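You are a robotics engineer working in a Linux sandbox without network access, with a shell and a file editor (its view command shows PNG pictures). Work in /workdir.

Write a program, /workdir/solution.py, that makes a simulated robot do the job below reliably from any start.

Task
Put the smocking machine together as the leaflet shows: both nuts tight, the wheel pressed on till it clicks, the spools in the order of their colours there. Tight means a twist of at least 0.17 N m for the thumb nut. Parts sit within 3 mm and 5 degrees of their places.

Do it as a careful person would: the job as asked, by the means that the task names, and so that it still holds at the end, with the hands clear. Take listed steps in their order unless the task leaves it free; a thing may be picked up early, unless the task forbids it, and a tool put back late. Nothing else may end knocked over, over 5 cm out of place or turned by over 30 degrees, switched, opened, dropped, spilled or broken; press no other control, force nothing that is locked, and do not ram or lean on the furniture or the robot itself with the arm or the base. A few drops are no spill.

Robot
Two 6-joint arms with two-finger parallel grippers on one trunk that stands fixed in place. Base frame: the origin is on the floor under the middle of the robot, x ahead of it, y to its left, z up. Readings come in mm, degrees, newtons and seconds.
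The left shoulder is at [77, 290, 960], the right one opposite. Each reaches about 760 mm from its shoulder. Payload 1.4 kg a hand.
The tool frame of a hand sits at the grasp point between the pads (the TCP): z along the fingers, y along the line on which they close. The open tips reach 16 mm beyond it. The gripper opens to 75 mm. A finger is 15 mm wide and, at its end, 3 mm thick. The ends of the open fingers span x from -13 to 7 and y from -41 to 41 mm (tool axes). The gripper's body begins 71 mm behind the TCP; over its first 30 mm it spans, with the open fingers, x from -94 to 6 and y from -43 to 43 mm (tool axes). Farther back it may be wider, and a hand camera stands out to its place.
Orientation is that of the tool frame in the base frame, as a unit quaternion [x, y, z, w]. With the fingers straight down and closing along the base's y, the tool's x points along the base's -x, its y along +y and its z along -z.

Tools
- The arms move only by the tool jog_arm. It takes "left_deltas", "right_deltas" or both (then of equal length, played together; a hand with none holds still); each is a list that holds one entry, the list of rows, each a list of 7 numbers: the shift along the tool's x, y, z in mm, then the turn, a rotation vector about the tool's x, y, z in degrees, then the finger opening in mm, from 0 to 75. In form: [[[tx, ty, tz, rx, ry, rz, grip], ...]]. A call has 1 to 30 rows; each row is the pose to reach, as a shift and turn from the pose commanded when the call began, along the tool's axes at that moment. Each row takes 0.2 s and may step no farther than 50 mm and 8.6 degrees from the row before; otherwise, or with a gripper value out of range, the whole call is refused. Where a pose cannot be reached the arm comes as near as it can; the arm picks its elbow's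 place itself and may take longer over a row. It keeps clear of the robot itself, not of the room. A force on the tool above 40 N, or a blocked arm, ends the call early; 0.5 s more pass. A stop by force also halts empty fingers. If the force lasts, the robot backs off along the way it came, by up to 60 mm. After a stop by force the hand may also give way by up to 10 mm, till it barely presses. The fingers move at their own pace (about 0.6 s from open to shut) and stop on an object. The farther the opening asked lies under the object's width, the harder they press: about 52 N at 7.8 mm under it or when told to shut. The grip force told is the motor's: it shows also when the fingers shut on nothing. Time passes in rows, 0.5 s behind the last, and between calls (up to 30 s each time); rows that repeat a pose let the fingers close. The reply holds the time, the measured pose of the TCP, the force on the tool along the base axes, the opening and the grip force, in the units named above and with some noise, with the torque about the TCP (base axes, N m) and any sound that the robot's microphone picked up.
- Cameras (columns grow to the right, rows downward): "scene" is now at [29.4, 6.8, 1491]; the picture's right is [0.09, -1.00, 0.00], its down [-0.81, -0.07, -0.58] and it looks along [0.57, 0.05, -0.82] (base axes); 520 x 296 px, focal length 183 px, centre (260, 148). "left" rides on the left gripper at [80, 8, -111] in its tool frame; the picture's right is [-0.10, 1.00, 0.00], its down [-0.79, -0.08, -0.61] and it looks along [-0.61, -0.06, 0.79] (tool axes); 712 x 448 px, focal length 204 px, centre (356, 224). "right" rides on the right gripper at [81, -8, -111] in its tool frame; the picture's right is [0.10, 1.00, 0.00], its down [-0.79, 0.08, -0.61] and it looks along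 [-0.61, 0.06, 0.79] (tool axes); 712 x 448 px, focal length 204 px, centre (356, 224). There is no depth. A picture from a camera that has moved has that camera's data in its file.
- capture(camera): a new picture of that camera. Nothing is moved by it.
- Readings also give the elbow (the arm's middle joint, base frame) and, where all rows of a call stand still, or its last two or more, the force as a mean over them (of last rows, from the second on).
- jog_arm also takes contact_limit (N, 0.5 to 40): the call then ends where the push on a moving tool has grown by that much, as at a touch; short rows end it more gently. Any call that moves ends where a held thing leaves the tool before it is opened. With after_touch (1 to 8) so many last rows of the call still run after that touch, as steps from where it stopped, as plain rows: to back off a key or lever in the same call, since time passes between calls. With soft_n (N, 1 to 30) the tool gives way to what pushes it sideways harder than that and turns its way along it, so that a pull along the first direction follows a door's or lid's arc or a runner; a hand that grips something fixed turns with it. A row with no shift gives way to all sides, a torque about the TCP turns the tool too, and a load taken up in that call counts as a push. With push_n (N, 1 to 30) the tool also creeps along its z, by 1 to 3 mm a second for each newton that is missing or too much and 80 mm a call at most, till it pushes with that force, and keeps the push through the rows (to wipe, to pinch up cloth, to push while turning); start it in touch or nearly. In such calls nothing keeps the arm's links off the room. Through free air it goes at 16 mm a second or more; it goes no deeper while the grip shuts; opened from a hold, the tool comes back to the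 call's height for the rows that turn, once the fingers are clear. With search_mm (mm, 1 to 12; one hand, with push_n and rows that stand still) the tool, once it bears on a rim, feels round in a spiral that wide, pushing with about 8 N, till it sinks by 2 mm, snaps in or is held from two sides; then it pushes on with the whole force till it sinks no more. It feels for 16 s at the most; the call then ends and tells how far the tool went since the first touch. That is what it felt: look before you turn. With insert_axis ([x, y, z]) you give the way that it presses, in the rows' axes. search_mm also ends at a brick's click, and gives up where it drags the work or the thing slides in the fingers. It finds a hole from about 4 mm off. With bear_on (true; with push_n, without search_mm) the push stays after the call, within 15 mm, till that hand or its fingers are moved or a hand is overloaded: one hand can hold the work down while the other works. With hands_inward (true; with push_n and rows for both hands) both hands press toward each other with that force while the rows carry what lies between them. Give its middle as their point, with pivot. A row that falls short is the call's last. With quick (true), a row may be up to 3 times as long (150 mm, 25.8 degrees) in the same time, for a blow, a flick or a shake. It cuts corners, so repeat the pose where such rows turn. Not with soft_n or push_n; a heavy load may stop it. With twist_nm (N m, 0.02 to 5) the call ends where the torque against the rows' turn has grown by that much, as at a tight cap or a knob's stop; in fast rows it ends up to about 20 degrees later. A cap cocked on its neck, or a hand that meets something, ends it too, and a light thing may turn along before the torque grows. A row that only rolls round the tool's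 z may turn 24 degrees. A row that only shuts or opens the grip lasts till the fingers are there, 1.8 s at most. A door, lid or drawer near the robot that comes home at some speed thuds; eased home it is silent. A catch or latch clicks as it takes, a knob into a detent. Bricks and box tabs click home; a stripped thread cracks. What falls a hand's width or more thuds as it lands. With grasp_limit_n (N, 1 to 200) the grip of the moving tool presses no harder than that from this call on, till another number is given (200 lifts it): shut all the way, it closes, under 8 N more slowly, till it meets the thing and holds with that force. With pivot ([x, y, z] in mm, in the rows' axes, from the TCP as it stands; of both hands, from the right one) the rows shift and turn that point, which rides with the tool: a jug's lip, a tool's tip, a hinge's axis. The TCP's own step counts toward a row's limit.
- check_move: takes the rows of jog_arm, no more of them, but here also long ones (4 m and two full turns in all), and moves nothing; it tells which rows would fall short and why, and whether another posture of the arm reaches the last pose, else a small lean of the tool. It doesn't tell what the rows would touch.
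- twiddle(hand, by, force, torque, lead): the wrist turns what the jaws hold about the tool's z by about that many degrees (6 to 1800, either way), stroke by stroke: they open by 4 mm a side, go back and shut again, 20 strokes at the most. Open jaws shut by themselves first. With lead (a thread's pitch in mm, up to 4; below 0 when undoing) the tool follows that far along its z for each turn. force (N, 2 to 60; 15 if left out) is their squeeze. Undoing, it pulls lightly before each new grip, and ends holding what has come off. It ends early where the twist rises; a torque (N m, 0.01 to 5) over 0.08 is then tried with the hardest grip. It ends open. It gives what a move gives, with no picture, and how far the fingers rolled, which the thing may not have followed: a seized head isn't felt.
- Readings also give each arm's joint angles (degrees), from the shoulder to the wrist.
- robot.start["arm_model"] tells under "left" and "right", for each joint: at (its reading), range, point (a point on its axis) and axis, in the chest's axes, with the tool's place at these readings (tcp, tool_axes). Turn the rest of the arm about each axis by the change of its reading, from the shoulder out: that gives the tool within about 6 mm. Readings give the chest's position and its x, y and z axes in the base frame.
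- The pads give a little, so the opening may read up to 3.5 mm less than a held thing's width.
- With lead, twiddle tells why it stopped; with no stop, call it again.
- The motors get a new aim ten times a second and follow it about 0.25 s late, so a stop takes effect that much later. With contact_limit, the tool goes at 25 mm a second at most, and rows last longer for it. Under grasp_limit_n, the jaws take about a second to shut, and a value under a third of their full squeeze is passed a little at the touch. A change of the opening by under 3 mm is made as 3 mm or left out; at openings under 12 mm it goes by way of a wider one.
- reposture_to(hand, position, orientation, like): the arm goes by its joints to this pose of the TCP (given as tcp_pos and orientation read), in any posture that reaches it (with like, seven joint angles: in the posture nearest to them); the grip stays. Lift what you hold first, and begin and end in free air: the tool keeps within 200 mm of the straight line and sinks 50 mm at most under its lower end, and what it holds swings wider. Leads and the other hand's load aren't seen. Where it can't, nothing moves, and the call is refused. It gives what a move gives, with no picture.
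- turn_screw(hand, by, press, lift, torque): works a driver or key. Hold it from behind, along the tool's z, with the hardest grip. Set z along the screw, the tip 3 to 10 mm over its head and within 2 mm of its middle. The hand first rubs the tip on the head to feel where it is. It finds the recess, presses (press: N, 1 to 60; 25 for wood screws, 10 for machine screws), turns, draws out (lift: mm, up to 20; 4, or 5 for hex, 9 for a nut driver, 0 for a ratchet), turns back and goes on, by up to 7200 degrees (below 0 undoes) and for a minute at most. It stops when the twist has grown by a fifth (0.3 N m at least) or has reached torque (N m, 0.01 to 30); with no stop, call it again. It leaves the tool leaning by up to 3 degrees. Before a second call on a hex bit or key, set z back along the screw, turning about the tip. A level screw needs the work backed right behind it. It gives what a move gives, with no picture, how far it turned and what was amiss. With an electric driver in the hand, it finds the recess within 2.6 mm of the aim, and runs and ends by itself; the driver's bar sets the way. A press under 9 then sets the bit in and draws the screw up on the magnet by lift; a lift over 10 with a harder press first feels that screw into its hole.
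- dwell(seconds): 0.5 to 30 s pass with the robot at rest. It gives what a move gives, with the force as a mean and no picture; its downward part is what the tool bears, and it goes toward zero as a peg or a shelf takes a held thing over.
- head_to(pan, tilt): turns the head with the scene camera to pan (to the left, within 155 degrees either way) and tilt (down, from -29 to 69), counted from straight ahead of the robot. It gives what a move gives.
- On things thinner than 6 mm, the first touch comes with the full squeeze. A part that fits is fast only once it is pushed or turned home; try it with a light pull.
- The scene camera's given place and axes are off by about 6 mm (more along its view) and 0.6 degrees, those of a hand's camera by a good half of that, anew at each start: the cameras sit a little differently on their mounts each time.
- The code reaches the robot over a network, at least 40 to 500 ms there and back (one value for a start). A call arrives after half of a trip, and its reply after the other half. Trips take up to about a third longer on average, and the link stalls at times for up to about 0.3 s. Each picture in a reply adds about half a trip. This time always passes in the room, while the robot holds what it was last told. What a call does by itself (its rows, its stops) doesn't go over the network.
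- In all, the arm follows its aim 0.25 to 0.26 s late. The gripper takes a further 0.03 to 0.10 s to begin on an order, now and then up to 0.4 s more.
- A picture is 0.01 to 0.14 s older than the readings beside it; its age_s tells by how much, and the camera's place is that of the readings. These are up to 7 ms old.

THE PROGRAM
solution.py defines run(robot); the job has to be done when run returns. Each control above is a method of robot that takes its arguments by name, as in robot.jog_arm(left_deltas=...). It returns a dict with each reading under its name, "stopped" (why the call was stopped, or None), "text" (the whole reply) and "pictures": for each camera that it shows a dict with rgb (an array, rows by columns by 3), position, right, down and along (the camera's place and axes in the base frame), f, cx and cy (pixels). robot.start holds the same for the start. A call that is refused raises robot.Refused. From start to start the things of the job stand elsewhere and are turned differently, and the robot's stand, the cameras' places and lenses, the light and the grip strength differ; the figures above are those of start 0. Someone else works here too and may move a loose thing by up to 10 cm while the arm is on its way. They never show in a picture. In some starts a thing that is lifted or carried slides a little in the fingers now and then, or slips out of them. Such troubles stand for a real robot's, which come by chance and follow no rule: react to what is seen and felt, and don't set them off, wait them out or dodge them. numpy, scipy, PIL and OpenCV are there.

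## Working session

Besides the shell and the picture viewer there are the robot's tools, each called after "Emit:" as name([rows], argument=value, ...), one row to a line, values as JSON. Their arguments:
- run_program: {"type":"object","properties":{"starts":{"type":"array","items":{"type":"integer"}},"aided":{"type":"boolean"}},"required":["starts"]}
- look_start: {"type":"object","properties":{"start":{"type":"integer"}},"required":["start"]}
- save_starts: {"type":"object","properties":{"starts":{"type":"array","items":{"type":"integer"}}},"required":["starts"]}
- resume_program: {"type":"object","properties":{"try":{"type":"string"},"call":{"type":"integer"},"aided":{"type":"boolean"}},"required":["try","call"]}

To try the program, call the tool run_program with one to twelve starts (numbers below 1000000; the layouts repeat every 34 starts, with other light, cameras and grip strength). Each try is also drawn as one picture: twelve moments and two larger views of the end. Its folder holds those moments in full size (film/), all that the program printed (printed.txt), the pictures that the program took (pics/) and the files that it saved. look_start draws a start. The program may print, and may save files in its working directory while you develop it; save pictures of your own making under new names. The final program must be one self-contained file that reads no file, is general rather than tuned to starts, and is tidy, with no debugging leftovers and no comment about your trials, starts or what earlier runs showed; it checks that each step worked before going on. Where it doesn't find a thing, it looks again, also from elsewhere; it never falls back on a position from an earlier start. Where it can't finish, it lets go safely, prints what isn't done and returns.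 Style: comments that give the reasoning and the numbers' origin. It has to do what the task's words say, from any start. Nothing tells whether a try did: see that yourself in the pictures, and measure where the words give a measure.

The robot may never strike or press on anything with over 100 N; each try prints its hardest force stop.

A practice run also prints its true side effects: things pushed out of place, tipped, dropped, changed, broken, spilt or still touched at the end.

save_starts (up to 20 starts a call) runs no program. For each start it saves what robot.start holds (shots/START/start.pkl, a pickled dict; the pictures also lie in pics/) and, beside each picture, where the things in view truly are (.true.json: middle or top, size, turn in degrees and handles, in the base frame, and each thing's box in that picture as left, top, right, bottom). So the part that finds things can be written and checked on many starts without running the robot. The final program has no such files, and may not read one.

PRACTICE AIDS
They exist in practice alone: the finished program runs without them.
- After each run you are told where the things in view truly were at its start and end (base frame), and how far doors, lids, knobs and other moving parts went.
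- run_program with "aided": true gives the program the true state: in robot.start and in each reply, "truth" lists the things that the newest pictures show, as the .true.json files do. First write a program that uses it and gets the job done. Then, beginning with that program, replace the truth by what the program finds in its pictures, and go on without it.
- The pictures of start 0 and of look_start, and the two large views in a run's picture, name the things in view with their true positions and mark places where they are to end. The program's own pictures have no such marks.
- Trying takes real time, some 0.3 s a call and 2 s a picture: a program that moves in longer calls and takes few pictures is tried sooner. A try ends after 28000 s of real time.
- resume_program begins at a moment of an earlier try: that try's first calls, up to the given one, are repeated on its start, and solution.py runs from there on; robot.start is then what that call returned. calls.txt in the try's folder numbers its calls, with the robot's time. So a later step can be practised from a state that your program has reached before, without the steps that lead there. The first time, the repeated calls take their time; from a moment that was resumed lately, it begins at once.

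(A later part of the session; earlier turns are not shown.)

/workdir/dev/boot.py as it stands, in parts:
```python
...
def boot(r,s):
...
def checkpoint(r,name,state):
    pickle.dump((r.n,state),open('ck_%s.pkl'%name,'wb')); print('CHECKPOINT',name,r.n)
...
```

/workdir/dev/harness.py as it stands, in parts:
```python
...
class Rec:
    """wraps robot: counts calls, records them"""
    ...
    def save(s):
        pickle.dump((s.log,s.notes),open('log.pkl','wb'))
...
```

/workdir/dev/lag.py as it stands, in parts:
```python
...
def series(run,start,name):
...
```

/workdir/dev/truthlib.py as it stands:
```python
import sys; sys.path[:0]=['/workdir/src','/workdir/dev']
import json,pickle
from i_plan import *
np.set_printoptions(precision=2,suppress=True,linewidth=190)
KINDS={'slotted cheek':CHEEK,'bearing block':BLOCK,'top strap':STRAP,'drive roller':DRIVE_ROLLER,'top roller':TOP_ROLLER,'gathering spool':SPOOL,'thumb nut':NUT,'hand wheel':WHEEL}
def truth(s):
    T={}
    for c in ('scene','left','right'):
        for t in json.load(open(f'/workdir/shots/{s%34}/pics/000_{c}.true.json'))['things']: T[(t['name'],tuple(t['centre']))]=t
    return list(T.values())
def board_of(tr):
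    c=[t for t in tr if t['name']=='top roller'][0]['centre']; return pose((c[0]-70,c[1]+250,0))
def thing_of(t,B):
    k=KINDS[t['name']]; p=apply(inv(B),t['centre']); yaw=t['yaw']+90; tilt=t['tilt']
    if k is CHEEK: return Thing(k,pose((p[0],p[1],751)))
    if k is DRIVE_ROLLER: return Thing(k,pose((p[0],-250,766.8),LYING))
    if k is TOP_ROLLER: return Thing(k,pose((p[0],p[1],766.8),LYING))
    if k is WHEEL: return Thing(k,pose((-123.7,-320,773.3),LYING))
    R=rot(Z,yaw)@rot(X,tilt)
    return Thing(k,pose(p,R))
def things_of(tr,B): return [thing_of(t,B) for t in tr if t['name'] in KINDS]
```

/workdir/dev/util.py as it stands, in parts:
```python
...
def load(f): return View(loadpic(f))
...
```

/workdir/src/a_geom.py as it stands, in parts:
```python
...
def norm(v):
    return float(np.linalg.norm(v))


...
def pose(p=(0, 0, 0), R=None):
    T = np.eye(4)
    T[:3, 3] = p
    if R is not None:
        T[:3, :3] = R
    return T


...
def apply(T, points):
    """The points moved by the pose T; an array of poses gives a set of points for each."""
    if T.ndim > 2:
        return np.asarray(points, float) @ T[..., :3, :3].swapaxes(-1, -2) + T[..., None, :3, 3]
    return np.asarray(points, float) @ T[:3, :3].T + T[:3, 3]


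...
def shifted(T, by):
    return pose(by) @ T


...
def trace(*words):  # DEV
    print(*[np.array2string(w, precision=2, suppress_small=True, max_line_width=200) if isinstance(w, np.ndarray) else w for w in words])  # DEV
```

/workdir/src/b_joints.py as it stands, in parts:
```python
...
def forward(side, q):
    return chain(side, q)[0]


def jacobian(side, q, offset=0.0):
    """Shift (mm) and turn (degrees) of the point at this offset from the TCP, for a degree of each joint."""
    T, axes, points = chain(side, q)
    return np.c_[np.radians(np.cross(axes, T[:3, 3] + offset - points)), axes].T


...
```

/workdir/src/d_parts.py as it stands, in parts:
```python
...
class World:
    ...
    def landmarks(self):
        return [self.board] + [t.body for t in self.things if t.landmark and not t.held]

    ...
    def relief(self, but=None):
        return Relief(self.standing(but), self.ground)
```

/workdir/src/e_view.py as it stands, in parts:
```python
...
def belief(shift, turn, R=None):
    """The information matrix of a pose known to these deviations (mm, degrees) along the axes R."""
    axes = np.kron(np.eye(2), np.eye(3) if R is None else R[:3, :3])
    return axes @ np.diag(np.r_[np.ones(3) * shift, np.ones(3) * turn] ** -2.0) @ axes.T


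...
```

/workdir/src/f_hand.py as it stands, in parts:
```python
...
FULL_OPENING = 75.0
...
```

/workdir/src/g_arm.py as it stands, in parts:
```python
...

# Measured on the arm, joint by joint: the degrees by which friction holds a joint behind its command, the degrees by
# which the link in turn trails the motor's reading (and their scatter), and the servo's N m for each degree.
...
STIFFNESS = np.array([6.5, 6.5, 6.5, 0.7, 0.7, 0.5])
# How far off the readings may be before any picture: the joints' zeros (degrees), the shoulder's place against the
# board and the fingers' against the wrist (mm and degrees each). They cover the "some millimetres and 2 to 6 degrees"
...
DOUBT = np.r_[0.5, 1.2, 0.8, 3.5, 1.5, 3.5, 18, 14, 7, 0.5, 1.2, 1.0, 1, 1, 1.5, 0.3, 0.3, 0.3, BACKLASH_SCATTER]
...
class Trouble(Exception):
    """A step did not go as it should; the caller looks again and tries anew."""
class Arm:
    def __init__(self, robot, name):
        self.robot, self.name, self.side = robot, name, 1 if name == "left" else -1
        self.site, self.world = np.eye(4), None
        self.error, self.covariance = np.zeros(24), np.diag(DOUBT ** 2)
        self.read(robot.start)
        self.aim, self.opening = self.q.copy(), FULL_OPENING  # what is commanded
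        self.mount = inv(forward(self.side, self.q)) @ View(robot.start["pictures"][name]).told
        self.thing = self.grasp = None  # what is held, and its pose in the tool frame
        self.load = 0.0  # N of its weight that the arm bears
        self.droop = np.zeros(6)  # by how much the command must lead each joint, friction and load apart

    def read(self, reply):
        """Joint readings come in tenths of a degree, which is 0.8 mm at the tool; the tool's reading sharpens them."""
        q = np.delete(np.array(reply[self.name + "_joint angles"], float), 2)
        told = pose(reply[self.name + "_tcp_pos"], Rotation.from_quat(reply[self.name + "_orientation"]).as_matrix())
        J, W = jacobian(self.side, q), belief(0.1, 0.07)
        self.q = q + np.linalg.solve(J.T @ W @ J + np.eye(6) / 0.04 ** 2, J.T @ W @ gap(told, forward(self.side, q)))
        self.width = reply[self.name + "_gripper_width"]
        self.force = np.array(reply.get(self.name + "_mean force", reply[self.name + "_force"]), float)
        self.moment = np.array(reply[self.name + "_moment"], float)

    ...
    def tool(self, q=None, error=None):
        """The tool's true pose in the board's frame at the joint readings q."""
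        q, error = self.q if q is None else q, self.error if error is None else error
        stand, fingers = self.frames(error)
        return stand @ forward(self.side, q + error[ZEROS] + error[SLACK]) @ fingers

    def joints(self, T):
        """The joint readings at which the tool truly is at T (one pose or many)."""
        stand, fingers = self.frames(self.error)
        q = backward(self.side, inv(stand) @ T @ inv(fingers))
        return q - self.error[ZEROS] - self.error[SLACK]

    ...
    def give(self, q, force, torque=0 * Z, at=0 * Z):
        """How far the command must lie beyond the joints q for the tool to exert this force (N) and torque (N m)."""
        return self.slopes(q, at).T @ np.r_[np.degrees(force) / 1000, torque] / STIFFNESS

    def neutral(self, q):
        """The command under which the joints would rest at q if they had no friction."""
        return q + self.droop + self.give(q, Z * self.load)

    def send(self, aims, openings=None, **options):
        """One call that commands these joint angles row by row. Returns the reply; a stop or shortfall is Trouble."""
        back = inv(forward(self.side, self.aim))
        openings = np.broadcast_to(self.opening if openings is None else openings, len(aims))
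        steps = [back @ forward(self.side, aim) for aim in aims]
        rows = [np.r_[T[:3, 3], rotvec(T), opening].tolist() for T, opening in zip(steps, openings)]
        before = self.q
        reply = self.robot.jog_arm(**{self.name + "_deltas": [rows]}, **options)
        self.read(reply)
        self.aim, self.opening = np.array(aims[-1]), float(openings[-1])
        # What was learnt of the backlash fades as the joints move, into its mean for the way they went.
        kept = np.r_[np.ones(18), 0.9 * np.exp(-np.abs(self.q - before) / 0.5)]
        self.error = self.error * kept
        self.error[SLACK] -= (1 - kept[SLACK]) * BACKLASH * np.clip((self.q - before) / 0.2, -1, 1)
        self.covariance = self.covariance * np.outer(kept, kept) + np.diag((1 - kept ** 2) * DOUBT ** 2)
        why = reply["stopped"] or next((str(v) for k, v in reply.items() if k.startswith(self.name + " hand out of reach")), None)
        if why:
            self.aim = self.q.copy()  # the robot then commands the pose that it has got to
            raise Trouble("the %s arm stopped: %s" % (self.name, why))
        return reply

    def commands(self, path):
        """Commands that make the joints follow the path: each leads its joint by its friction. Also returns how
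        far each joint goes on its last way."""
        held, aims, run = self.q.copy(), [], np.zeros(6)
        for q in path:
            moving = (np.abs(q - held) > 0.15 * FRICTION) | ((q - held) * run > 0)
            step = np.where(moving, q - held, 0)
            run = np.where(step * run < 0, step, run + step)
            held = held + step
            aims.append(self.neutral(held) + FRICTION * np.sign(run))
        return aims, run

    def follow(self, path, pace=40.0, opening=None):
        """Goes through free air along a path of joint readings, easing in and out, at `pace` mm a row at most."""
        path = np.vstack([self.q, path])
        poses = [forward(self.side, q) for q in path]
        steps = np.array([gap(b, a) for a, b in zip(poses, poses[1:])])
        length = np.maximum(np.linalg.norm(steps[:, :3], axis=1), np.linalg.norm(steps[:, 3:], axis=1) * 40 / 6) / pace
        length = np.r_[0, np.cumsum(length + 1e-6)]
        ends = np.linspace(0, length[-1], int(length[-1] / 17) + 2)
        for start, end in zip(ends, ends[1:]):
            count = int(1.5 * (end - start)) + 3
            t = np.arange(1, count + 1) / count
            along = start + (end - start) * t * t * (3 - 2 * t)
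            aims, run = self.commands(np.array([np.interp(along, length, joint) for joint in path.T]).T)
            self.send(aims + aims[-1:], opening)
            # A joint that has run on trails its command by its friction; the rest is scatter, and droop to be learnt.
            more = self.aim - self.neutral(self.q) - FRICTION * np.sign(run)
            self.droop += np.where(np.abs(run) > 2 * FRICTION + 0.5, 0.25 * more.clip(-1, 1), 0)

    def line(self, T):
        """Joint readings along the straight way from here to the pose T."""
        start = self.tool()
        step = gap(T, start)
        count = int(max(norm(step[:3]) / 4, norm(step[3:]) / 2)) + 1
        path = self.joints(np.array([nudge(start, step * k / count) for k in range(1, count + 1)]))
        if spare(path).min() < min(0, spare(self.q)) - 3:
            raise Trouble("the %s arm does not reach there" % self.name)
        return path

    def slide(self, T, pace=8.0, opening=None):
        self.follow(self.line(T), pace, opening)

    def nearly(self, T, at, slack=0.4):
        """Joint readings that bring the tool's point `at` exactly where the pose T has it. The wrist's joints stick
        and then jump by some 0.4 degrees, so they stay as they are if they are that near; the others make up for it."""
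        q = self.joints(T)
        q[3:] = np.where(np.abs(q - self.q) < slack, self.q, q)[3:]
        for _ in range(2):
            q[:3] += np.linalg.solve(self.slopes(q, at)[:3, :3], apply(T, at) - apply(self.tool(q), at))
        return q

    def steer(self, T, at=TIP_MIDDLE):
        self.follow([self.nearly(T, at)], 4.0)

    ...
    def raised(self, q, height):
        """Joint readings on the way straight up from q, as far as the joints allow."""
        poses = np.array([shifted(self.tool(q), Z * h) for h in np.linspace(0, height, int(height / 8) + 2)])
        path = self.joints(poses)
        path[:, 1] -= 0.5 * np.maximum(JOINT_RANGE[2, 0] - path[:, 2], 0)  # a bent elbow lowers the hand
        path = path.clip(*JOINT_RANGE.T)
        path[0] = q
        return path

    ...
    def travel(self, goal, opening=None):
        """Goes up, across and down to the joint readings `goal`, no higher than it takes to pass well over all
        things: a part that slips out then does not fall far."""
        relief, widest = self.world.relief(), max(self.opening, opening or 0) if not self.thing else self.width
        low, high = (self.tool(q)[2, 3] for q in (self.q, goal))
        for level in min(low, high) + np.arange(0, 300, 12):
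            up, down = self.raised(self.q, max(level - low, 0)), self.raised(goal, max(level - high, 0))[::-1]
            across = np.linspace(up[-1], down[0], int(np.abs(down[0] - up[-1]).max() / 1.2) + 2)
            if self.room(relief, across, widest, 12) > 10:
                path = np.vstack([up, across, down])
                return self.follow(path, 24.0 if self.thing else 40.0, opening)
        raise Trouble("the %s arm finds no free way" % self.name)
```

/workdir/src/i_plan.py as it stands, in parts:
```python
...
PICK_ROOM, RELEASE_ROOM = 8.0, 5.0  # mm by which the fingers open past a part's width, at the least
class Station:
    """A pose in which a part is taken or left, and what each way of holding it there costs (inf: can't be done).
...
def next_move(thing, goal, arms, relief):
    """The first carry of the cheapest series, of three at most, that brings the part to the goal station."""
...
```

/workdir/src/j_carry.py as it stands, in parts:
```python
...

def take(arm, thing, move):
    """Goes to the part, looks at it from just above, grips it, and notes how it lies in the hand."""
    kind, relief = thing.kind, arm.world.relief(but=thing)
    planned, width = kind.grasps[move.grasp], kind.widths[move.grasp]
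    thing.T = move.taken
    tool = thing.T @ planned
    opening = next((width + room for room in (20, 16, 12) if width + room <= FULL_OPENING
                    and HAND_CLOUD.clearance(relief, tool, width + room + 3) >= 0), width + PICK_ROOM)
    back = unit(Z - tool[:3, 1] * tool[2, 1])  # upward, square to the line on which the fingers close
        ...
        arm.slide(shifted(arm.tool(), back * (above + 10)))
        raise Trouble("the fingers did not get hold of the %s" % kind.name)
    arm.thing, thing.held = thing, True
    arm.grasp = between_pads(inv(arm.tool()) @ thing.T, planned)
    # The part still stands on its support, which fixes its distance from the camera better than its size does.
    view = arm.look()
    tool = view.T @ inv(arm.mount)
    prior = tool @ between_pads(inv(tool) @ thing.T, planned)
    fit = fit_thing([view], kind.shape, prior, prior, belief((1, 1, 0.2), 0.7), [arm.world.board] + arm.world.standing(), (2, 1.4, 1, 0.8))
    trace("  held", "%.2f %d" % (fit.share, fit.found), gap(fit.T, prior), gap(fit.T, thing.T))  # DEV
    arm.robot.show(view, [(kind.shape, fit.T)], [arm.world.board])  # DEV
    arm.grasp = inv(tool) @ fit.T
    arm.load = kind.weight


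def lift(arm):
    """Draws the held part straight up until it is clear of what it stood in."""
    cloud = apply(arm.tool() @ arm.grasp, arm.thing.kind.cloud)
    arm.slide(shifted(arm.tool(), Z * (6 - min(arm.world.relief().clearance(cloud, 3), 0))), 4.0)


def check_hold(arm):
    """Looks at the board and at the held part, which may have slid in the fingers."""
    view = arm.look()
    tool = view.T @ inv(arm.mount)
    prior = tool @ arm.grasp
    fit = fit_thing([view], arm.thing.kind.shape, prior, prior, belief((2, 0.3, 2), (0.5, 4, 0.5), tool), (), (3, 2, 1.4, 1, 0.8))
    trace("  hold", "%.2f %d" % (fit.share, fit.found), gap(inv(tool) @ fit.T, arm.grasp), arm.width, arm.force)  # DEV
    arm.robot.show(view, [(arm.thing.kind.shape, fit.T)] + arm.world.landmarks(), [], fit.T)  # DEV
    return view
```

View /tmp/a.png

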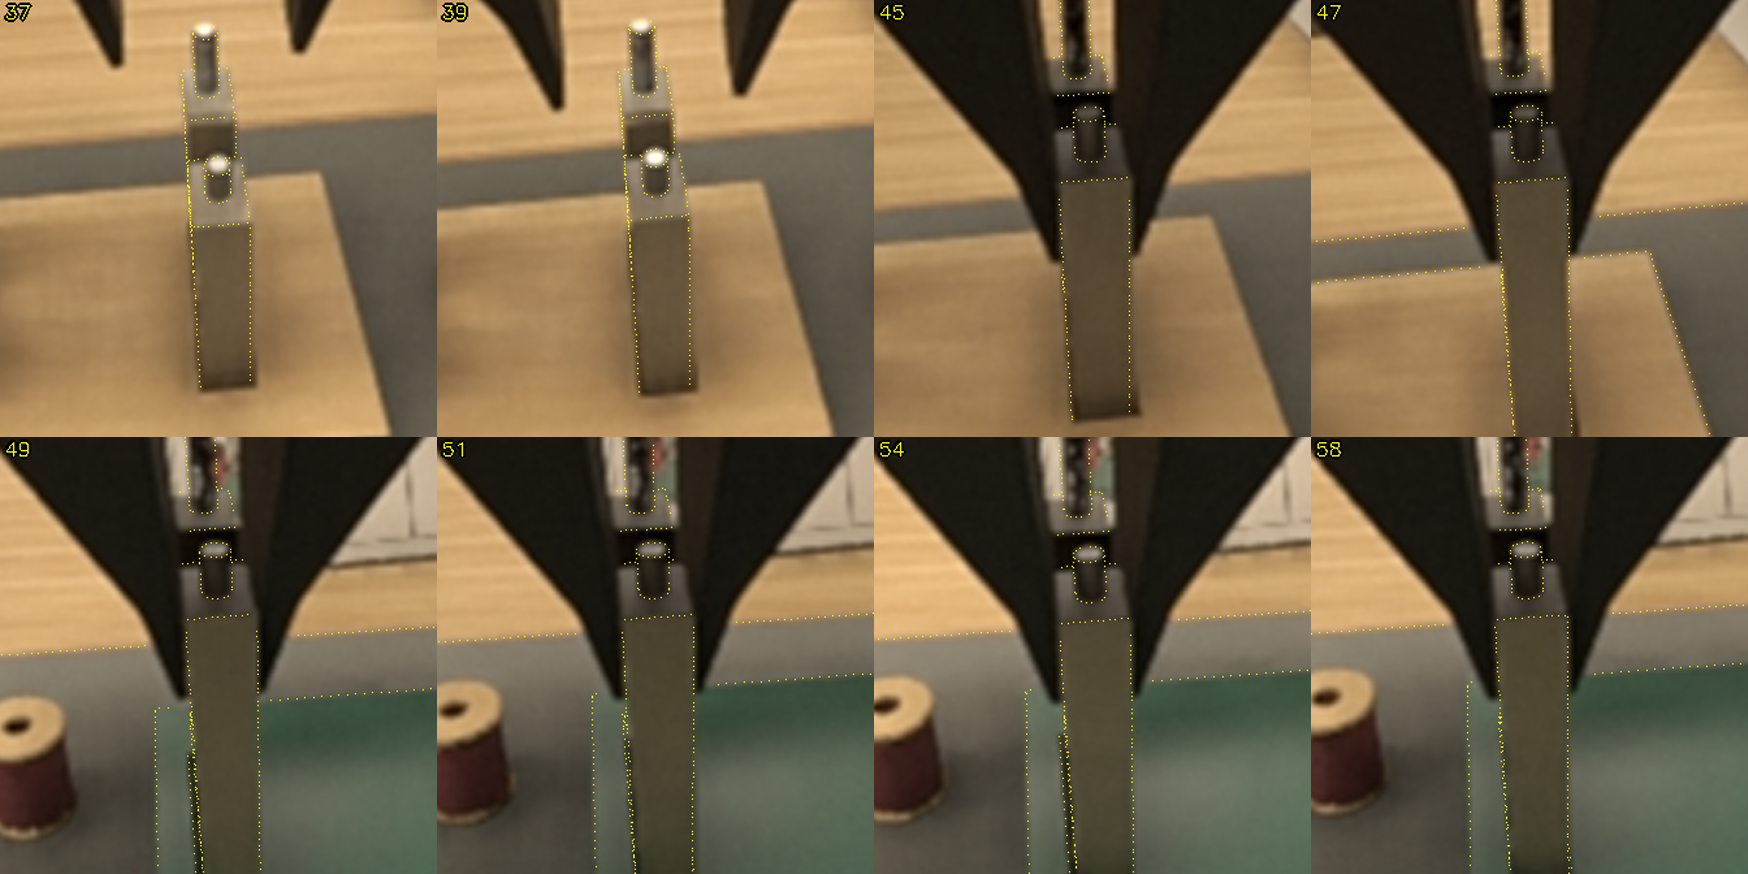

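```bash
cd /workdir && export OMP_NUM_THREADS=1 && cat > dev/t32.py <<'EOF'
from truthlib import *
log,notes=pickle.load(open('/workdir/runs/012_start7/log.pkl','rb'))
from collections import defaultdict
G=defaultdict(list)
for n in notes: G[n[:3]].append(n)
A=[];b=[];A2=[]
W=np.r_[np.ones(3)/0.3,np.ones(3)/0.1]
for k,ns in G.items():
    ns=[n for n in ns if norm(gap(n[9],n[8]))>1e-6]
    lag=np.array([n[5]-n[4] for n in ns]); d=np.array([gap(n[9],n[8]) for n in ns]); J=jacobian(-1,ns[0][4])
    dq=np.linalg.solve(J,d.T).T
    print(k)
    for n,l,x,y in zip(ns,lag,d,dq): print('  F%4.1f'%n[6][2],'lag',l,'seen-model',x,'dq',y) if k[1] in (10,40) else 0
    for l,x in zip(lag-lag.mean(0),d-d.mean(0)): A.append(-J*l*W[:,None]); b.append(x*W)
A=np.vstack(A);b=np.concatenate(b); c=np.linalg.lstsq(A,b,rcond=None)[0]; print(c,b.std(),(b-A@c).std())
EOF
python dev/t32.py
```

```text
(20, 10, 0)
  F 2.0 lag [-0.03  0.25  0.14 -0.42  0.03  0.12] seen-model [-0.01 -0.32 -0.18 -0.03  0.02 -0.09] dq [-0.03  0.02  0.01  0.    0.03  0.05]
  F 3.3 lag [-0.05  0.35 -0.11 -0.15  0.09  0.08] seen-model [ 0.15 -0.46  0.1  -0.08  0.   -0.06] dq [-0.03  0.01 -0.05  0.08  0.08  0.01]
  F 5.7 lag [ 0.06  0.46  0.12 -0.2   0.17  0.1 ] seen-model [-0.12  0.11  0.39 -0.12 -0.03  0.01] dq [ 0.06 -0.04 -0.04  0.09  0.13  0.02]
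  F10.5 lag [-0.06  0.74  0.17 -0.04  0.1   0.07] seen-model [ 0.31 -0.27  0.87 -0.03 -0.08 -0.04] dq [-0.02 -0.1  -0.03  0.08  0.06  0.  ]
  F13.9 lag [0.05 1.08 0.04 0.31 0.15 0.06] seen-model [ 0.38  0.56  1.65 -0.03 -0.19  0.07] dq [ 0.09 -0.18 -0.07  0.1   0.11 -0.01]
  F18.1 lag [-0.09  1.22  0.23  0.34  0.18  0.04] seen-model [ 1.08 -0.09  2.53  0.02 -0.28 -0.04] dq [-0.03 -0.29 -0.09  0.12  0.1  -0.01]
  F10.3 lag [-0.05  0.53  0.5  -0.39  0.11  0.07] seen-model [ 0.27 -0.15  1.16 -0.05 -0.07 -0.01] dq [-0.   -0.12 -0.07  0.14  0.07 -0.01]
  F 5.2 lag [ 0.05  0.39  0.05 -0.22  0.08  0.1 ] seen-model [-0.02  0.39  0.79 -0.06 -0.05  0.06] dq [ 0.07 -0.07 -0.07  0.12  0.07 -0.  ]
  F 2.5 lag [-0.12  0.14 -0.15 -0.11  0.01  0.1 ] seen-model [ 0.03 -0.72  0.06 -0.1   0.05 -0.07] dq [-0.06  0.01 -0.04  0.12  0.07 -0.  ]
(20, 40, 0)
  F 9.6 lag [ 0.15 -0.1  -0.18  0.39  0.03  0.05] seen-model [-0.44  0.46  0.87  0.01 -0.    0.03] dq [ 0.09 -0.19  0.03  0.15  0.04  0.05]
  F12.4 lag [ 0.11  0.03 -0.26  1.55  0.02  0.17] seen-model [-0.06  0.34  1.27  0.06 -0.07 -0.03] dq [ 0.05 -0.22  0.03  0.11  0.03  0.07]
  F13.8 lag [0.17 0.09 0.04 2.12 0.03 0.18] seen-model [ 0.08  0.71  1.57  0.05 -0.16  0.04] dq [ 0.1  -0.25  0.02  0.05  0.05  0.03]
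  F19.4 lag [ 0.09  0.29 -0.05  3.3  -0.02  0.14] seen-model [ 0.66  0.43  2.57  0.11 -0.31 -0.02] dq [ 0.03 -0.38  0.04  0.02  0.05  0.02]
  F19.1 lag [ 0.17  0.25 -0.09  3.6  -0.08  0.16] seen-model [-0.1   0.84  2.73  0.12 -0.33  0.03] dq [ 0.13 -0.49  0.21 -0.07  0.1   0.06]
  F11.7 lag [ 0.09 -0.06 -0.    2.25 -0.1   0.16] seen-model [-0.49  0.14  1.73  0.05 -0.17 -0.01] dq [ 0.06 -0.39  0.23 -0.01  0.07  0.04]
  F 6.0 lag [ 0.02 -0.32 -0.1   1.27 -0.11  0.27] seen-model [-0.85 -0.52  0.61  0.04 -0.   -0.13] dq [-0.   -0.26  0.26 -0.02  0.06  0.12]
(-30, 25, 0)
(20, -15, 0)
(30, 15, 25)
[-0.66  0.27  0.06  0.06  0.02 -0.26] 1.2034456472709543 0.7117028694960152
```

```bash
cd /workdir && python - <<'EOF'
s=open('src/g_arm.py').read()
a=s.index('# Measured on the arm'); b=s.index('# How far off the readings')
s=s[:a]+'''# Measured on the arm, joint by joint. A link trails its motor's reading by the backlash (degrees, with a scatter) and by
# a share FLEX of the motor's own lag. In all, friction holds it some degrees behind its command, and a load bends it
# away at so many N m for each degree.
BACKLASH = np.array([0.07, 0.0, 0.0, 0.02, 0.07, 0.04])
BACKLASH_SCATTER = np.array([0.07, 0.04, 0.05, 0.1, 0.1, 0.1])
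FLEX = np.array([0.28, 0.28, 0.2, 0.04, 0.04, 0.04])
FRICTION = np.array([0.14, 0.36, 0.24, 0.52, 0.5, 0.54])
STIFFNESS = np.array([5.0, 5.0, 5.4, 0.67, 0.67, 0.5])
'''+s[b:]
s=s.replace("""        self.read(robot.start)
        self.aim, self.opening = self.q.copy(), FULL_OPENING  # what is commanded
""","""        self.read(robot.start)
        self.q, self.play = self.motors.copy(), np.zeros(6)  # the links' angles, and the backlash that is taken up
        self.aim, self.opening = self.q.copy(), FULL_OPENING  # what is commanded
""")
s=s.replace("        self.q = q + np.linalg.solve(J.T","        self.motors = q + np.linalg.solve(J.T")
a=s.index("        before = self.q\n        reply"); b=s.index("    def commands(")
s=s[:a]+'''        before = self.motors
        reply = self.robot.jog_arm(**{self.name + "_deltas": [rows]}, **options)
        self.read(reply)
        why = reply["stopped"] or next((str(v) for k, v in reply.items() if k.startswith(self.name + " hand out of reach")), None)
        # After a stop the robot commands the pose that it has got to.
        self.aim, self.opening = np.array(self.motors if why else aims[-1]), float(openings[-1])
        self.play = np.clip(self.play + self.motors - before, -BACKLASH, BACKLASH)
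        self.q = self.motors - self.play - FLEX * (self.aim - self.droop - self.motors)
        # What the pictures told of the backlash's scatter fades as the joints move.
        kept = np.r_[np.ones(18), 0.9 * np.exp(-np.abs(self.motors - before) / 0.5)]
        self.error = self.error * kept
        self.covariance = self.covariance * np.outer(kept, kept) + np.diag((1 - kept ** 2) * DOUBT ** 2)
        if why:
            raise Trouble("the %s arm stopped: %s" % (self.name, why))
        return reply

'''+s[b:]
s=s.replace('''    def follow(self, path, pace=40.0, opening=None):
        """Goes through free air along a path of joint readings, easing in and out, at `pace` mm a row at most."""''','''    def follow(self, path, pace=40.0, opening=None):
        """Goes along a path of joint angles, easing in and out, at `pace` mm a row at most. Returns how far each
        joint went on its last way."""''')
s=s.replace('''            # A joint that has run on trails its command by its friction; the rest is scatter, and droop to be learnt.
            more = self.aim - self.neutral(self.q) - FRICTION * np.sign(run)
            self.droop += np.where(np.abs(run) > 2 * FRICTION + 0.5, 0.25 * more.clip(-1, 1), 0)
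''','''        return run
''')
s=s.replace('''                path = np.vstack([up, across, down])
                return self.follow(path, 24.0 if self.thing else 40.0, opening)
        raise Trouble("the %s arm finds no free way" % self.name)
''','''                break
        else:
            raise Trouble("the %s arm finds no free way" % self.name)
        run = self.follow(np.vstack([up, across, down]), 24.0 if self.thing else 40.0, opening)
        # A joint that has run on in free air trails its command by its friction; the rest is scatter, and droop.
        more = self.aim - self.neutral(self.q) - FRICTION * np.sign(run)
        self.droop += np.where(np.abs(run) > 2 * FRICTION + 0.5, 0.15 * more.clip(-1, 1), 0)
        trace("travel", more, np.sign(run), self.force)  # DEV
''')
s=s.replace("joint readings","joint angles").replace("Joint readings along","Joint angles along").replace("Joint readings that","Joint angles that").replace("Joint readings on","Joint angles on")
open('src/g_arm.py','w').write(s)
s=open('src/j_carry.py').read()
s=s.replace("belief((1, 1, 0.2), 0.7), [arm","belief((1.5, 1.5, 0.2), 1.0) + pads(tool), [arm")
s=s.replace("belief((2, 0.3, 2), (0.5, 4, 0.5), tool), (), (3","belief(2, 4) + pads(tool), arm.world.landmarks(), (3")
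s=s.replace('''def take(''','''def pads(tool):
    """What the pads tell of the pose of a part between them, as an information matrix."""
    return belief((1e3, 0.1, 1e3), (0.15, 1e3, 0.15), tool)


def take(''')
s+='''

def push_down(arm, T, foot, force, radius=0.0, turn=0.0):
    """Lowers the held part to the pose T and bears on with `force`, while the hand circles by `radius` and turns to
    and fro by `turn`, so that the part finds its way. Returns the step from T to where the part has got."""
    tool = T @ inv(arm.grasp)
    at = apply(arm.grasp, foot)
    goal = arm.nearly(tool, at)
    count = 2 + int(norm(gap(tool, arm.tool())[:3]) / 3)
    aims = arm.commands(np.linspace(arm.q, goal, count + 1)[1:])[0]
    press = arm.give(goal, -Z * force, at=at)
    aims.append(aims[-1] + press / 2)
    slopes, centre = arm.slopes(goal, at), arm.neutral(goal) + press
    if radius:
        for k in range(1, 17):
            size = min(k / 4, 1, (17 - k) / 4)
            step = size * np.array([radius * np.cos(k * np.pi / 3), radius * np.sin(k * np.pi / 3), 0, 0, 0, turn * np.sin(k * np.pi / 2)])
            aims.append(centre + np.linalg.solve(slopes, step))
    arm.send(aims + [centre] * 2)
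    now = arm.tool() @ arm.grasp
    return np.r_[apply(now, foot) - apply(T, foot), gap(now, T)[3:]]
'''
open('src/j_carry.py','w').write(s)
EOF
cat > solution.py <<'EOF'
import sys; sys.path[:0]=['/workdir/src','/workdir/dev']
from boot import *
def run(robot):
    r=Rec(robot)
    try: main(r)
    finally: r.save()
def main(r):
    arms,w=boot(r,7)
    checkpoint(r,'boot',(arms,w))
    T=pose((25,85,CHEEK_FOOT))
    th=min([t for t in w.things if t.kind is CHEEK],key=lambda t:t.T[1,3])
    m=next_move(th,Station(CHEEK,T,Z*25,RELEASE_ROOM,4.0),arms,w.relief(th)); a=m.arm
    take(a,th,m); lift(a); check_hold(a)
    a.travel(a.joints(shifted(T,Z*22)@inv(a.grasp))); check_hold(a)
    a.slide(shifted(T,Z*15)@inv(a.grasp)); check_hold(a)
    checkpoint(r,'over',(arms,w))
    foot=apply(a.grasp,0*Z)
    for F,rad in ((3,0),(3,2.5),(3,4),(6,4),(1,3)):
      for off in ((0,0,0),(1.5,0,0),(-1.5,0,0),(0,1.5,0),(0,-1.5,0),(1.5,1.5,0),(-2.5,-1.5,0)):
        U=shifted(T,off)
        a.slide(shifted(U,Z*15.5)@inv(a.grasp)); a.steer(shifted(U,Z*14.5)@inv(a.grasp),foot)
        b=gap(a.tool()@a.grasp,T)
        g=push_down(a,shifted(U,Z*10.5),0*Z,F,rad,rad/4); g[:3]+=np.array(off)+Z*10.5
        print('TRY',F,rad,off,'before',b[:3],'after',g,a.force)
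      a.slide(shifted(T,Z*15.5)@inv(a.grasp)); check_hold(a)
EOF
```

```text
(no output)
```

Emit:
run_program(starts=[7], aided=true)

```text
start 7: the program ran to its end; ended at 403 s after 164 calls; force stops 0; side effects: pl cheek1 is still touched; picture: runs/014_start7/film.png
truly, at the start (base frame, mm): slotted cheek middle [510.0, 185.0, 793.0], turned -90.0 degrees; bearing block middle [389.0, 179.0, 756.0], turned -164.0 degrees; top strap middle [255.0, 134.0, 744.0], turned -17.0 degrees; slotted cheek middle [510.0, 115.0, 793.0], turned -90.0 degrees; bearing block middle [510.0, 270.0, 756.0], turned 30.0 degrees; top strap middle [373.0, 61.0, 753.0], turned -20.0 degrees; drive roller middle [460.0, -360.0, 767.0], turned 180.0 degrees; top roller middle [530.0, -350.0, 767.0], turned 180.0 degrees; gathering spool middle [510.0, 34.0, 764.0], turned 101.0 degrees; gathering spool middle [384.0, 280.0, 764.0], turned 41.0 degrees; gathering spool middle [330.0, 50.0, 764.0], turned -90.0 degrees; gathering spool middle [306.0, 203.0, 764.0], turned -90.0 degrees; gathering spool middle [410.0, 222.0, 764.0], turned -76.0 degrees; thumb nut middle [360.0, -255.0, 756.0], turned -135.0 degrees; thumb nut middle [313.0, -181.0, 756.0], turned -173.0 degrees; hand wheel middle [336.0, -420.0, 773.0], turned 180.0 degrees
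truly, at the end (base frame, mm): slotted cheek middle [510.0, 185.0, 793.0], turned -90.0 degrees; bearing block middle [389.0, 179.0, 756.0], turned -164.0 degrees; top strap middle [255.0, 134.0, 744.0], turned -17.0 degrees; slotted cheek middle [485.0, -16.0, 811.0], turned -90.0 degrees; bearing block middle [510.0, 270.0, 756.0], turned 30.0 degrees; top strap middle [373.0, 61.0, 753.0], turned -20.0 degrees; drive roller middle [460.0, -360.0, 767.0], turned 180.0 degrees; top roller middle [530.0, -350.0, 767.0], turned 180.0 degrees; gathering spool middle [510.0, 34.0, 764.0], turned 101.0 degrees; gathering spool middle [384.0, 280.0, 764.0], turned 41.0 degrees; gathering spool middle [330.0, 50.0, 764.0], turned -90.0 degrees; gathering spool middle [306.0, 203.0, 764.0], turned -90.0 degrees; gathering spool middle [410.0, 222.0, 764.0], turned -76.0 degrees; thumb nut middle [360.0, -255.0, 756.0], turned -135.0 degrees; thumb nut middle [313.0, -181.0, 756.0], turned -173.0 degrees; hand wheel middle [336.0, -420.0, 773.0], turned 180.0 degrees
0.19] [-3.9  3.7 -3.2]
TRY 3 4 (-1.5, 0, 0) before [-0.49  0.41 14.85] after [-1.05 -0.13  7.77  0.    0.09 -0.16] [-5.5  4.1 -2.1]
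TRY 3 4 (0, 1.5, 0) before [-1.24  2.43 13.35] after [-1.37  0.04  4.1  -0.38  0.35 -0.03] [-2.6  2.7 -2.2]
TRY 3 4 (0, -1.5, 0) before [-1.52  0.03 11.97] after [-1.24 -0.11  7.02  0.1   0.51 -0.04] [ 5.7 -4.3 -0.2]
TRY 3 4 (1.5, 1.5, 0) before [ 1.49  3.24 14.61] after [ 3.76  0.4  11.78 -0.32 -0.53 -0.14] [-8.8  7.2 -0.1]
TRY 3 4 (-2.5, -1.5, 0) before [-2.75 -2.68 15.66] after [-2.25 -3.22 12.69 -0.11 -0.17 -0.31] [-9.2  7.6  0.1]
look left 0.85 2835 [-0.26  0.09 -0.03  0.06 -0.01 -0.02]
  hold 0.75 268 [-0.82 -0.08 -0.9  -0.05 -1.19 -0.02] 11.3 [-6.9  4.3 -0.9]
TRY 6 4 (0, 0, 0) before [-2.18  1.3  12.5 ] after [-1.65 -0.01  4.47 -0.04  0.44 -0.17] [-6.7  5.6 -1.5]
TRY 6 4 (1.5, 0, 0) before [-0.09  0.55 12.78] after [-1.33  0.57  4.11  0.01  0.7  -0.07] [ 5.4 -4.1  1.6]
TRY 6 4 (-1.5, 0, 0) before [-3.24  1.57 13.78] after [-2.74  1.55 12.65  0.06  0.1  -0.16] [-3.6  3.4  6.7]
TRY 6 4 (0, 1.5, 0) before [ 0.92  1.04 14.43] after [-0.4   1.04 12.64 -0.31  0.01 -0.1 ] [-6.4  6.9  6.1]
TRY 6 4 (0, -1.5, 0) before [ 1.52 -2.58 16.01] after [-1.81 -0.22  5.49 -0.06  0.46 -0.05] [-7.5  6.1 -1.2]
TRY 6 4 (1.5, 1.5, 0) before [ 2.26  1.29 14.31] after [ 0.22  1.14 12.05  0.12  0.23 -0.25] [-7.7  6.5  6.1]
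TRY 6 4 (-2.5, -1.5, 0) before [-5.2   1.32 12.8 ] after [-4.26  0.41 12.68 -0.01  0.14 -0.05] [-6.8  5.   6.4]
look left 0.85 2801 [-0.61 -0.11  0.2  -0.02  0.06 -0.1 ]
  hold 0.74 269 [-0.86 -0.07 -0.84 -0.05 -1.21 -0.  ] 11.3 [-10.3   7.6  -1.9]
TRY 1 3 (0, 0, 0) before [-0.98  1.91 13.22] after [ 1.33  0.51 12.16 -0.26 -0.16  0.22] [-6.9  6.7 -1.3]
TRY 1 3 (1.5, 0, 0) before [ 1.98  0.44 14.55] after [ 2.73 -0.71 12.22 -0.31 -0.33  0.07] [-7.9  6.2 -0.8]
TRY 1 3 (-1.5, 0, 0) before [-1.06  0.09 14.48] after [-1.56  0.57  9.18 -0.09 -0.03 -0.04] [-0.2 -0.2 -1.2]
TRY 1 3 (0, 1.5, 0) before [ 1.06  0.47 16.46] after [ 1.52  0.33 12.16 -0.46 -0.33  0.04] [-8.3  7.3 -1. ]
TRY 1 3 (0, -1.5, 0) before [-1.04 -0.84 13.35] after [-1.02 -0.73  9.52  0.06  0.18 -0.11] [-4.5  3.  -1.1]
TRY 1 3 (1.5, 1.5, 0) before [ 2.69  1.08 14.61] after [ 2.    0.82 12.23 -0.09 -0.13 -0.08] [-9.5  7.9 -0.4]
TRY 1 3 (-2.5, -1.5, 0) before [-0.56 -2.56 14.85] after [-1.41 -0.85  9.77  0.11 -0.16 -0.04] [-3.5  2.8 -2.4]
look left 0.85 2800 [-0.04 -0.4   0.45 -0.1  -0.07 -0.05]
  hold 0.67 245 [-0.9   0.06 -1.29 -0.1  -1.5   0.06] 11.3 [-7.5  5.4 -1.8]
```

```bash
cd /workdir && grep -v "^look\|^sight" runs/014_start7/printed.txt | head -52; cat > dev/t33.py <<'EOF'
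from lag import *
o=series('/workdir/runs/014_start7',7,'left')
for a,b in list(zip(o,o[1:]))[-22:]: print(b[0],len(b[3]),'q',b[2][:3],'daim',b[1]-a[1],'lag',b[1]-b[2])
EOF
cd dev; python t33.py
```

```text
board [448.23 -98.64   0.05] [-0.    0.   -0.04] 0.84
travel [-0.03 -0.45  0.45 -0.05 -0.06 -0.15] [ 1.  1. -1. -1.  1.  1.] [-1.5  1.5  0.6]
mount left 0.88 [ 5.54 -3.12 -6.2   0.28 -0.15 -0.3 ]
travel [ 0.03  0.11 -0.69  0.15 -0.17  0.05] [ 1.  1.  1. -1.  1.  1.] [ 0.8 -1.   2.2]
travel [ 0.05 -0.21  0.21 -0.14 -0.08 -0.21] [-1.  1. -1.  1. -1. -1.] [-6.5  3.3  0. ]
travel [ 0.09 -0.04 -0.05 -0.2   0.09  0.42] [-1. -1.  1.  1.  1.  1.] [ 3.4 -1.6 -1.7]
travel [ 0.07  0.27 -0.37  0.09  0.24 -0.25] [-1. -1.  1.  1. -1. -1.] [5.8 1.9 0.9]
travel [ 0.11  0.12 -0.31  0.3   0.08 -0.09] [ 1. -1.  1. -1. -1.  1.] [ 5.5  0.4 -1.1]
mount right 0.87 [-4.18  1.14  1.95 -0.31  0.12  0.25]
travel [-0.19  0.11 -0.18 -0.2  -0.1  -0.06] [ 1. -1.  1. -1. -1.  1.] [ 5.7  1.2 -0.3]
travel [-0.02 -0.23  0.37 -0.17 -0.02 -0.15] [-1.  1. -1.  1. -1. -1.] [-5.2  0.8  0.1]
travel [ 0.28  0.13 -0.16  0.09  0.1   0.45] [-1. -1. -1.  1.  1.  1.] [ 0.4  0.1 -3.2]
travel [ 0.04  0.09  0.23 -0.33 -0.09 -0.11] [-1. -1. -1.  1. -1. -1.] [-1.4  1.1 -2.3]
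CHECKPOINT boot 35
travel [-0.07 -0.24  0.61 -0.01 -0.25  0.15] [ 1.  1. -1. -1.  1.  1.] [ 1.5 -0.9  2.9]
  at part [ 0.1  -0.59  0.75 -0.04  0.    0.06]
  width 11.3 12.0 [-6.23  2.61  1.7 ]
  held 0.67 196 [ 0.33  0.06  0.14 -0.02 -0.15 -0.05] [ 0.33 -0.1   0.13 -0.07 -0.15  0.09]
  hold 0.78 288 [-0.45 -0.05 -1.26 -0.01 -1.16 -0.07] 11.3 [ 1.  -0.2 -4.7]
travel [-0.03  0.15 -0.1  -0.22  0.14  0.18] [ 1.  1.  1. -1.  1.  1.] [-0.1  0.   1.5]
  hold 0.76 278 [-0.66 -0.07 -0.88 -0.03 -1.12 -0.08] 11.3 [-0.1  0.   1.5]
  hold 0.74 273 [-0.07 -0.08 -1.16 -0.03 -0.71 -0.02] 11.3 [-7.8  5.5 -0.8]
CHECKPOINT over 49
TRY 3 0 (0, 0, 0) before [-2.19  3.07 12.57] after [-1.04  2.03 12.47  0.27  0.15  0.06] [-9.8  7.4  2. ]
TRY 3 0 (1.5, 0, 0) before [ 3.41 -1.46 15.47] after [-0.06  1.18  7.25 -0.01  0.36  0.1 ] [-3.9  3.  -1.7]
TRY 3 0 (-1.5, 0, 0) before [-4.19 -0.33 14.01] after [-3.87  0.64 12.39  0.25  0.41 -0.21] [ 1.2 -2.2  6. ]
TRY 3 0 (0, 1.5, 0) before [ 0.72  0.41 15.69] after [-0.64  1.35 12.82 -0.07 -0.13 -0.25] [ 6.1 -5.2  6.8]
TRY 3 0 (0, -1.5, 0) before [ 0.51 -1.7  15.45] after [-1.07  0.12  9.52  0.07  0.17  0.17] [ 2.9 -2.4  1.4]
TRY 3 0 (1.5, 1.5, 0) before [ 2.59  1.09 15.18] after [ 0.63  1.58 12.81 -0.06 -0.14  0.04] [ 6.2 -5.7  7.4]
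TRY 3 0 (-2.5, -1.5, 0) before [-3.32 -1.98 13.9 ] after [-3.07 -1.6  12.59 -0.18  0.03  0.18] [ 5.2 -4.9  7. ]
  hold 0.74 275 [-0.55 -0.06 -0.97 -0.05 -1.03  0.  ] 11.3 [-10.5   7.3  -1.6]
TRY 3 2.5 (0, 0, 0) before [-0.69  0.01 14.56] after [-1.02  0.55  4.38  0.16  0.32 -0.01] [ 8.1 -5.4 -2.1]
TRY 3 2.5 (1.5, 0, 0) before [ 1.3   0.03 14.94] after [-0.68 -0.4   9.26 -0.1   0.44 -0.13] [-7.5  7.  -1.5]
TRY 3 2.5 (-1.5, 0, 0) before [-3.    1.25 12.43] after [-2.52  0.63 12.38  0.05  0.21 -0.29] [-8.6  7.   1.9]
TRY 3 2.5 (0, 1.5, 0) before [ 0.16  1.12 15.2 ] after [-0.43  0.23  6.01 -0.13  0.35 -0.04] [-1.8  1.1 -2.8]
TRY 3 2.5 (0, -1.5, 0) before [ 1.93 -3.34 14.96] after [ 0.9  -2.94 12.33 -0.12 -0.18 -0.09] [-8.9  7.1  0.9]
TRY 3 2.5 (1.5, 1.5, 0) before [-0.27  1.11 14.41] after [-0.03 -0.3   8.33 -0.25  0.54 -0.03] [-8.5  5.3 -1.1]
TRY 3 2.5 (-2.5, -1.5, 0) before [-3.14 -2.1  15.62] after [-1.74 -0.92  6.94  0.17 -0.06 -0.01] [-1.6  0.5 -1.7]
  hold 0.71 260 [-0.73  0.03 -0.85 -0.1  -1.16  0.05] 11.3 [ 0.  -0.8 -3.7]
TRY 3 4 (0, 0, 0) before [-0.53 -0.14 13.67] after [-0.84  0.57  5.84 -0.13  0.25  0.15] [-5.2  4.3 -3.3]
TRY 3 4 (1.5, 0, 0) before [-0.04  0.53 14.73] after [-1.12  0.28  5.87  0.1   0.51 -0.19] [-3.9  3.7 -3.2]
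TRY 3 4 (-1.5, 0, 0) before [-0.49  0.41 14.85] after [-1.05 -0.13  7.77  0.    0.09 -0.16] [-5.5  4.1 -2.1]
TRY 3 4 (0, 1.5, 0) before [-1.24  2.43 13.35] after [-1.37  0.04  4.1  -0.38  0.35 -0.03] [-2.6  2.7 -2.2]
TRY 3 4 (0, -1.5, 0) before [-1.52  0.03 11.97] after [-1.24 -0.11  7.02  0.1   0.51 -0.04] [ 5.7 -4.3 -0.2]
TRY 3 4 (1.5, 1.5, 0) before [ 1.49  3.24 14.61] after [ 3.76  0.4  11.78 -0.32 -0.53 -0.14] [-8.8  7.2 -0.1]
TRY 3 4 (-2.5, -1.5, 0) before [-2.75 -2.68 15.66] after [-2.25 -3.22 12.69 -0.11 -0.17 -0.31] [-9.2  7.6  0.1]
  hold 0.75 268 [-0.82 -0.08 -0.9  -0.05 -1.19 -0.02] 11.3 [-6.9  4.3 -0.9]
TRY 6 4 (0, 0, 0) before [-2.18  1.3  12.5 ] after [-1.65 -0.01  4.47 -0.04  0.44 -0.17] [-6.7  5.6 -1.5]
TRY 6 4 (1.5, 0, 0) before [-0.09  0.55 12.78] after [-1.33  0.57  4.11  0.01  0.7  -0.07] [ 5.4 -4.1  1.6]
TRY 6 4 (-1.5, 0, 0) before [-3.24  1.57 13.78] after [-2.74  1.55 12.65  0.06  0.1  -0.16] [-3.6  3.4  6.7]
TRY 6 4 (0, 1.5, 0) before [ 0.92  1.04 14.43] after [-0.4   1.04 12.64 -0.31  0.01 -0.1 ] [-6.4  6.9  6.1]
TRY 6 4 (0, -1.5, 0) before [ 1.52 -2.58 16.01] after [-1.81 -0.22  5.49 -0.06  0.46 -0.05] [-7.5  6.1 -1.2]
142 4 q [36.71 58.54 51.42] daim [ 0.09 -0.69  0.45 -1.08  0.62  1.11] lag [ 0.02 -0.25 -0.55 -0.19  0.57  0.41]
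143 4 q [36.52 58.66 51.4 ] daim [-0.19  0.59 -0.01  0.14 -0.64 -0.44] lag [ 0.02  0.21 -0.54 -0.08  0.   -0.01]
144 22 q [36.64 58.75 51.61] daim [ 0.17  0.05  0.59 -0.49  0.01  0.02] lag [ 0.07  0.18 -0.16  0.17 -0.07  0.12]
145 4 q [36.77 59.23 49.79] daim [ 0.09  0.49 -1.87  1.8   0.01 -0.78] lag [ 0.02  0.19 -0.21  0.29 -0.08 -0.57]
146 4 q [36.48 59.53 49.5 ] daim [-0.3   0.23 -0.24 -0.4   0.01  0.66] lag [ 0.01  0.12 -0.15 -0.13 -0.06  0.08]
147 22 q [36.68 59.09 50.98] daim [ 0.16 -0.3   1.31 -1.04 -0.01 -0.03] lag [-0.03  0.25 -0.33  0.44 -0.09  0.1 ]
148 4 q [36.88 58.12 52.  ] daim [ 0.36 -1.5   1.01  0.72  0.61  0.64] lag [ 0.13 -0.27 -0.33  0.16  0.51  0.63]
149 5 q [36.89 58.68 51.1 ] daim [-0.03  0.77 -0.34 -1.23 -0.6  -0.66] lag [ 0.09 -0.06  0.23 -0.9  -0.06 -0.02]
150 22 q [36.76 58.39 52.83] daim [-0.12 -0.09  0.88 -0.2   0.01  0.03] lag [ 0.09  0.14 -0.62  0.58  0.06 -0.02]
151 5 q [36.54 58.68 50.89] daim [-0.36  0.12 -1.16  1.45  0.01 -0.67] lag [-0.05 -0.02  0.15  0.06  0.15 -0.5 ]
152 4 q [36.48 58.65 50.58] daim [-0.05 -0.69  0.64 -1.23 -0.09  0.59] lag [-0.03 -0.68  1.11 -1.28  0.13  0.04]
153 23 q [36.58 58.35 52.41] daim [ 0.12  0.63  0.4  -0.2  -0.08 -0.02] lag [-0.01  0.24 -0.33  0.54 -0.03  0.07]
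154 4 q [36.98 59.43 49.4 ] daim [ 0.47  0.74 -2.35  2.11  0.75  0.76] lag [ 0.06 -0.1   0.33 -0.24  0.53  0.66]
155 4 q [36.78 59.19 50.09] daim [-0.32 -0.68  0.62 -1.23 -0.62 -0.69] lag [-0.05 -0.54  0.27 -0.79  0.02  0.04]
156 22 q [36.92 59.23 51.1 ] daim [ 0.15  0.62  0.42 -0.2   0.01  0.02] lag [-0.04  0.05 -0.33  0.12  0.03 -0.02]
157 5 q [36.5  58.78 50.77] daim [-0.48 -0.92 -0.53  1.12  0.01 -0.77] lag [-0.1  -0.42 -0.52  0.44  0.04 -0.41]
158 4 q [36.41 59.27 49.99] daim [ 0.    0.86 -0.05 -0.56 -0.    0.5 ] lag [-0.01 -0.05  0.21 -0.25  0.04  0.01]
159 22 q [36.61 58.99 51.11] daim [ 0.15 -0.19  1.09 -0.88 -0.01 -0.02] lag [-0.06  0.03  0.18 -0.13  0.03 -0.02]
160 5 q [37.2  58.29 51.89] daim [ 0.66 -1.11  0.26  1.16  0.65  1.12] lag [ 0.01 -0.38 -0.34  0.45  0.39  0.62]
161 5 q [36.97 58.98 50.46] daim [-0.26  0.86 -0.53 -0.57 -0.47 -0.66] lag [-0.01 -0.21  0.56 -0.39  0.    0.05]
162 22 q [37.02 58.69 52.12] daim [ 0.15 -0.18  1.07 -0.86  0.    0.02] lag [ 0.09 -0.1  -0.04  0.19 -0.19  0.1 ]
163 5 q [36.67 58.91 50.57] daim [-0.47  0.4  -1.69  1.68 -0.61 -0.74] lag [-0.04  0.08 -0.18  0.23 -0.41 -0.45]
```

```bash
cd /workdir && cat > solution.py <<'EOF'
import sys; sys.path[:0]=['/workdir/src','/workdir/dev']
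from boot import *
def run(robot):
    r=Rec(robot)
    try: main(r)
    finally: r.save()
def main(r):
    a=Arm(r,'left'); b=Arm(r,'right')
    b.follow(np.linspace(b.q,np.array([-20,58,51,56,90,0.]),10))
    a.follow(np.linspace(a.q,np.array([10,48,51,66,90,0.]),10))
    def stat(tag,f,n=14):
        Q=[];Qb=[]
        for k in range(n):
            rep=f(k); a.read(rep); b.read(rep); Q.append(a.motors-a.aim); Qb.append(b.motors)
        Q=np.array(Q); print(tag,'elbow',Q[:,2],'sd',Q.std(0),'other',np.std(Qb,0)[:3]); return rep
    z=[0,0,0,0,0,0,75.]
    stat('1row',lambda k:r.jog_arm(left_deltas=[[z]]))
    stat('6row',lambda k:r.jog_arm(left_deltas=[[z]*6]))
    stat('contact',lambda k:r.jog_arm(left_deltas=[[z]*2],contact_limit=30))
    stat('tiny',lambda k:r.jog_arm(left_deltas=[[[0,0.01*(-1)**k,0,0,0,0,75.]]*2]))
    T=forward(1,a.aim)
    rep=stat('repost',lambda k:r.reposture_to(hand='left',position=T[:3,3].tolist(),orientation=Rotation.from_matrix(T[:3,:3]).as_quat().tolist()))
    print(rep['text'][:200])
    rng=np.random.default_rng(1)
    for k in range(12):
        q=a.aim+rng.normal(size=6)*[.5,.7,1,1,1,1]; T=forward(1,q); before=a.motors.copy(); c=r.last['clock']
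        rep=r.reposture_to(hand='left',position=T[:3,3].tolist(),orientation=Rotation.from_matrix(T[:3,:3]).as_quat().tolist()); a.read(rep)
        print('dq',a.motors-before,'lag',q-a.motors,'%.1f'%(rep['clock']-c))
EOF
```

```text
(no output)
```

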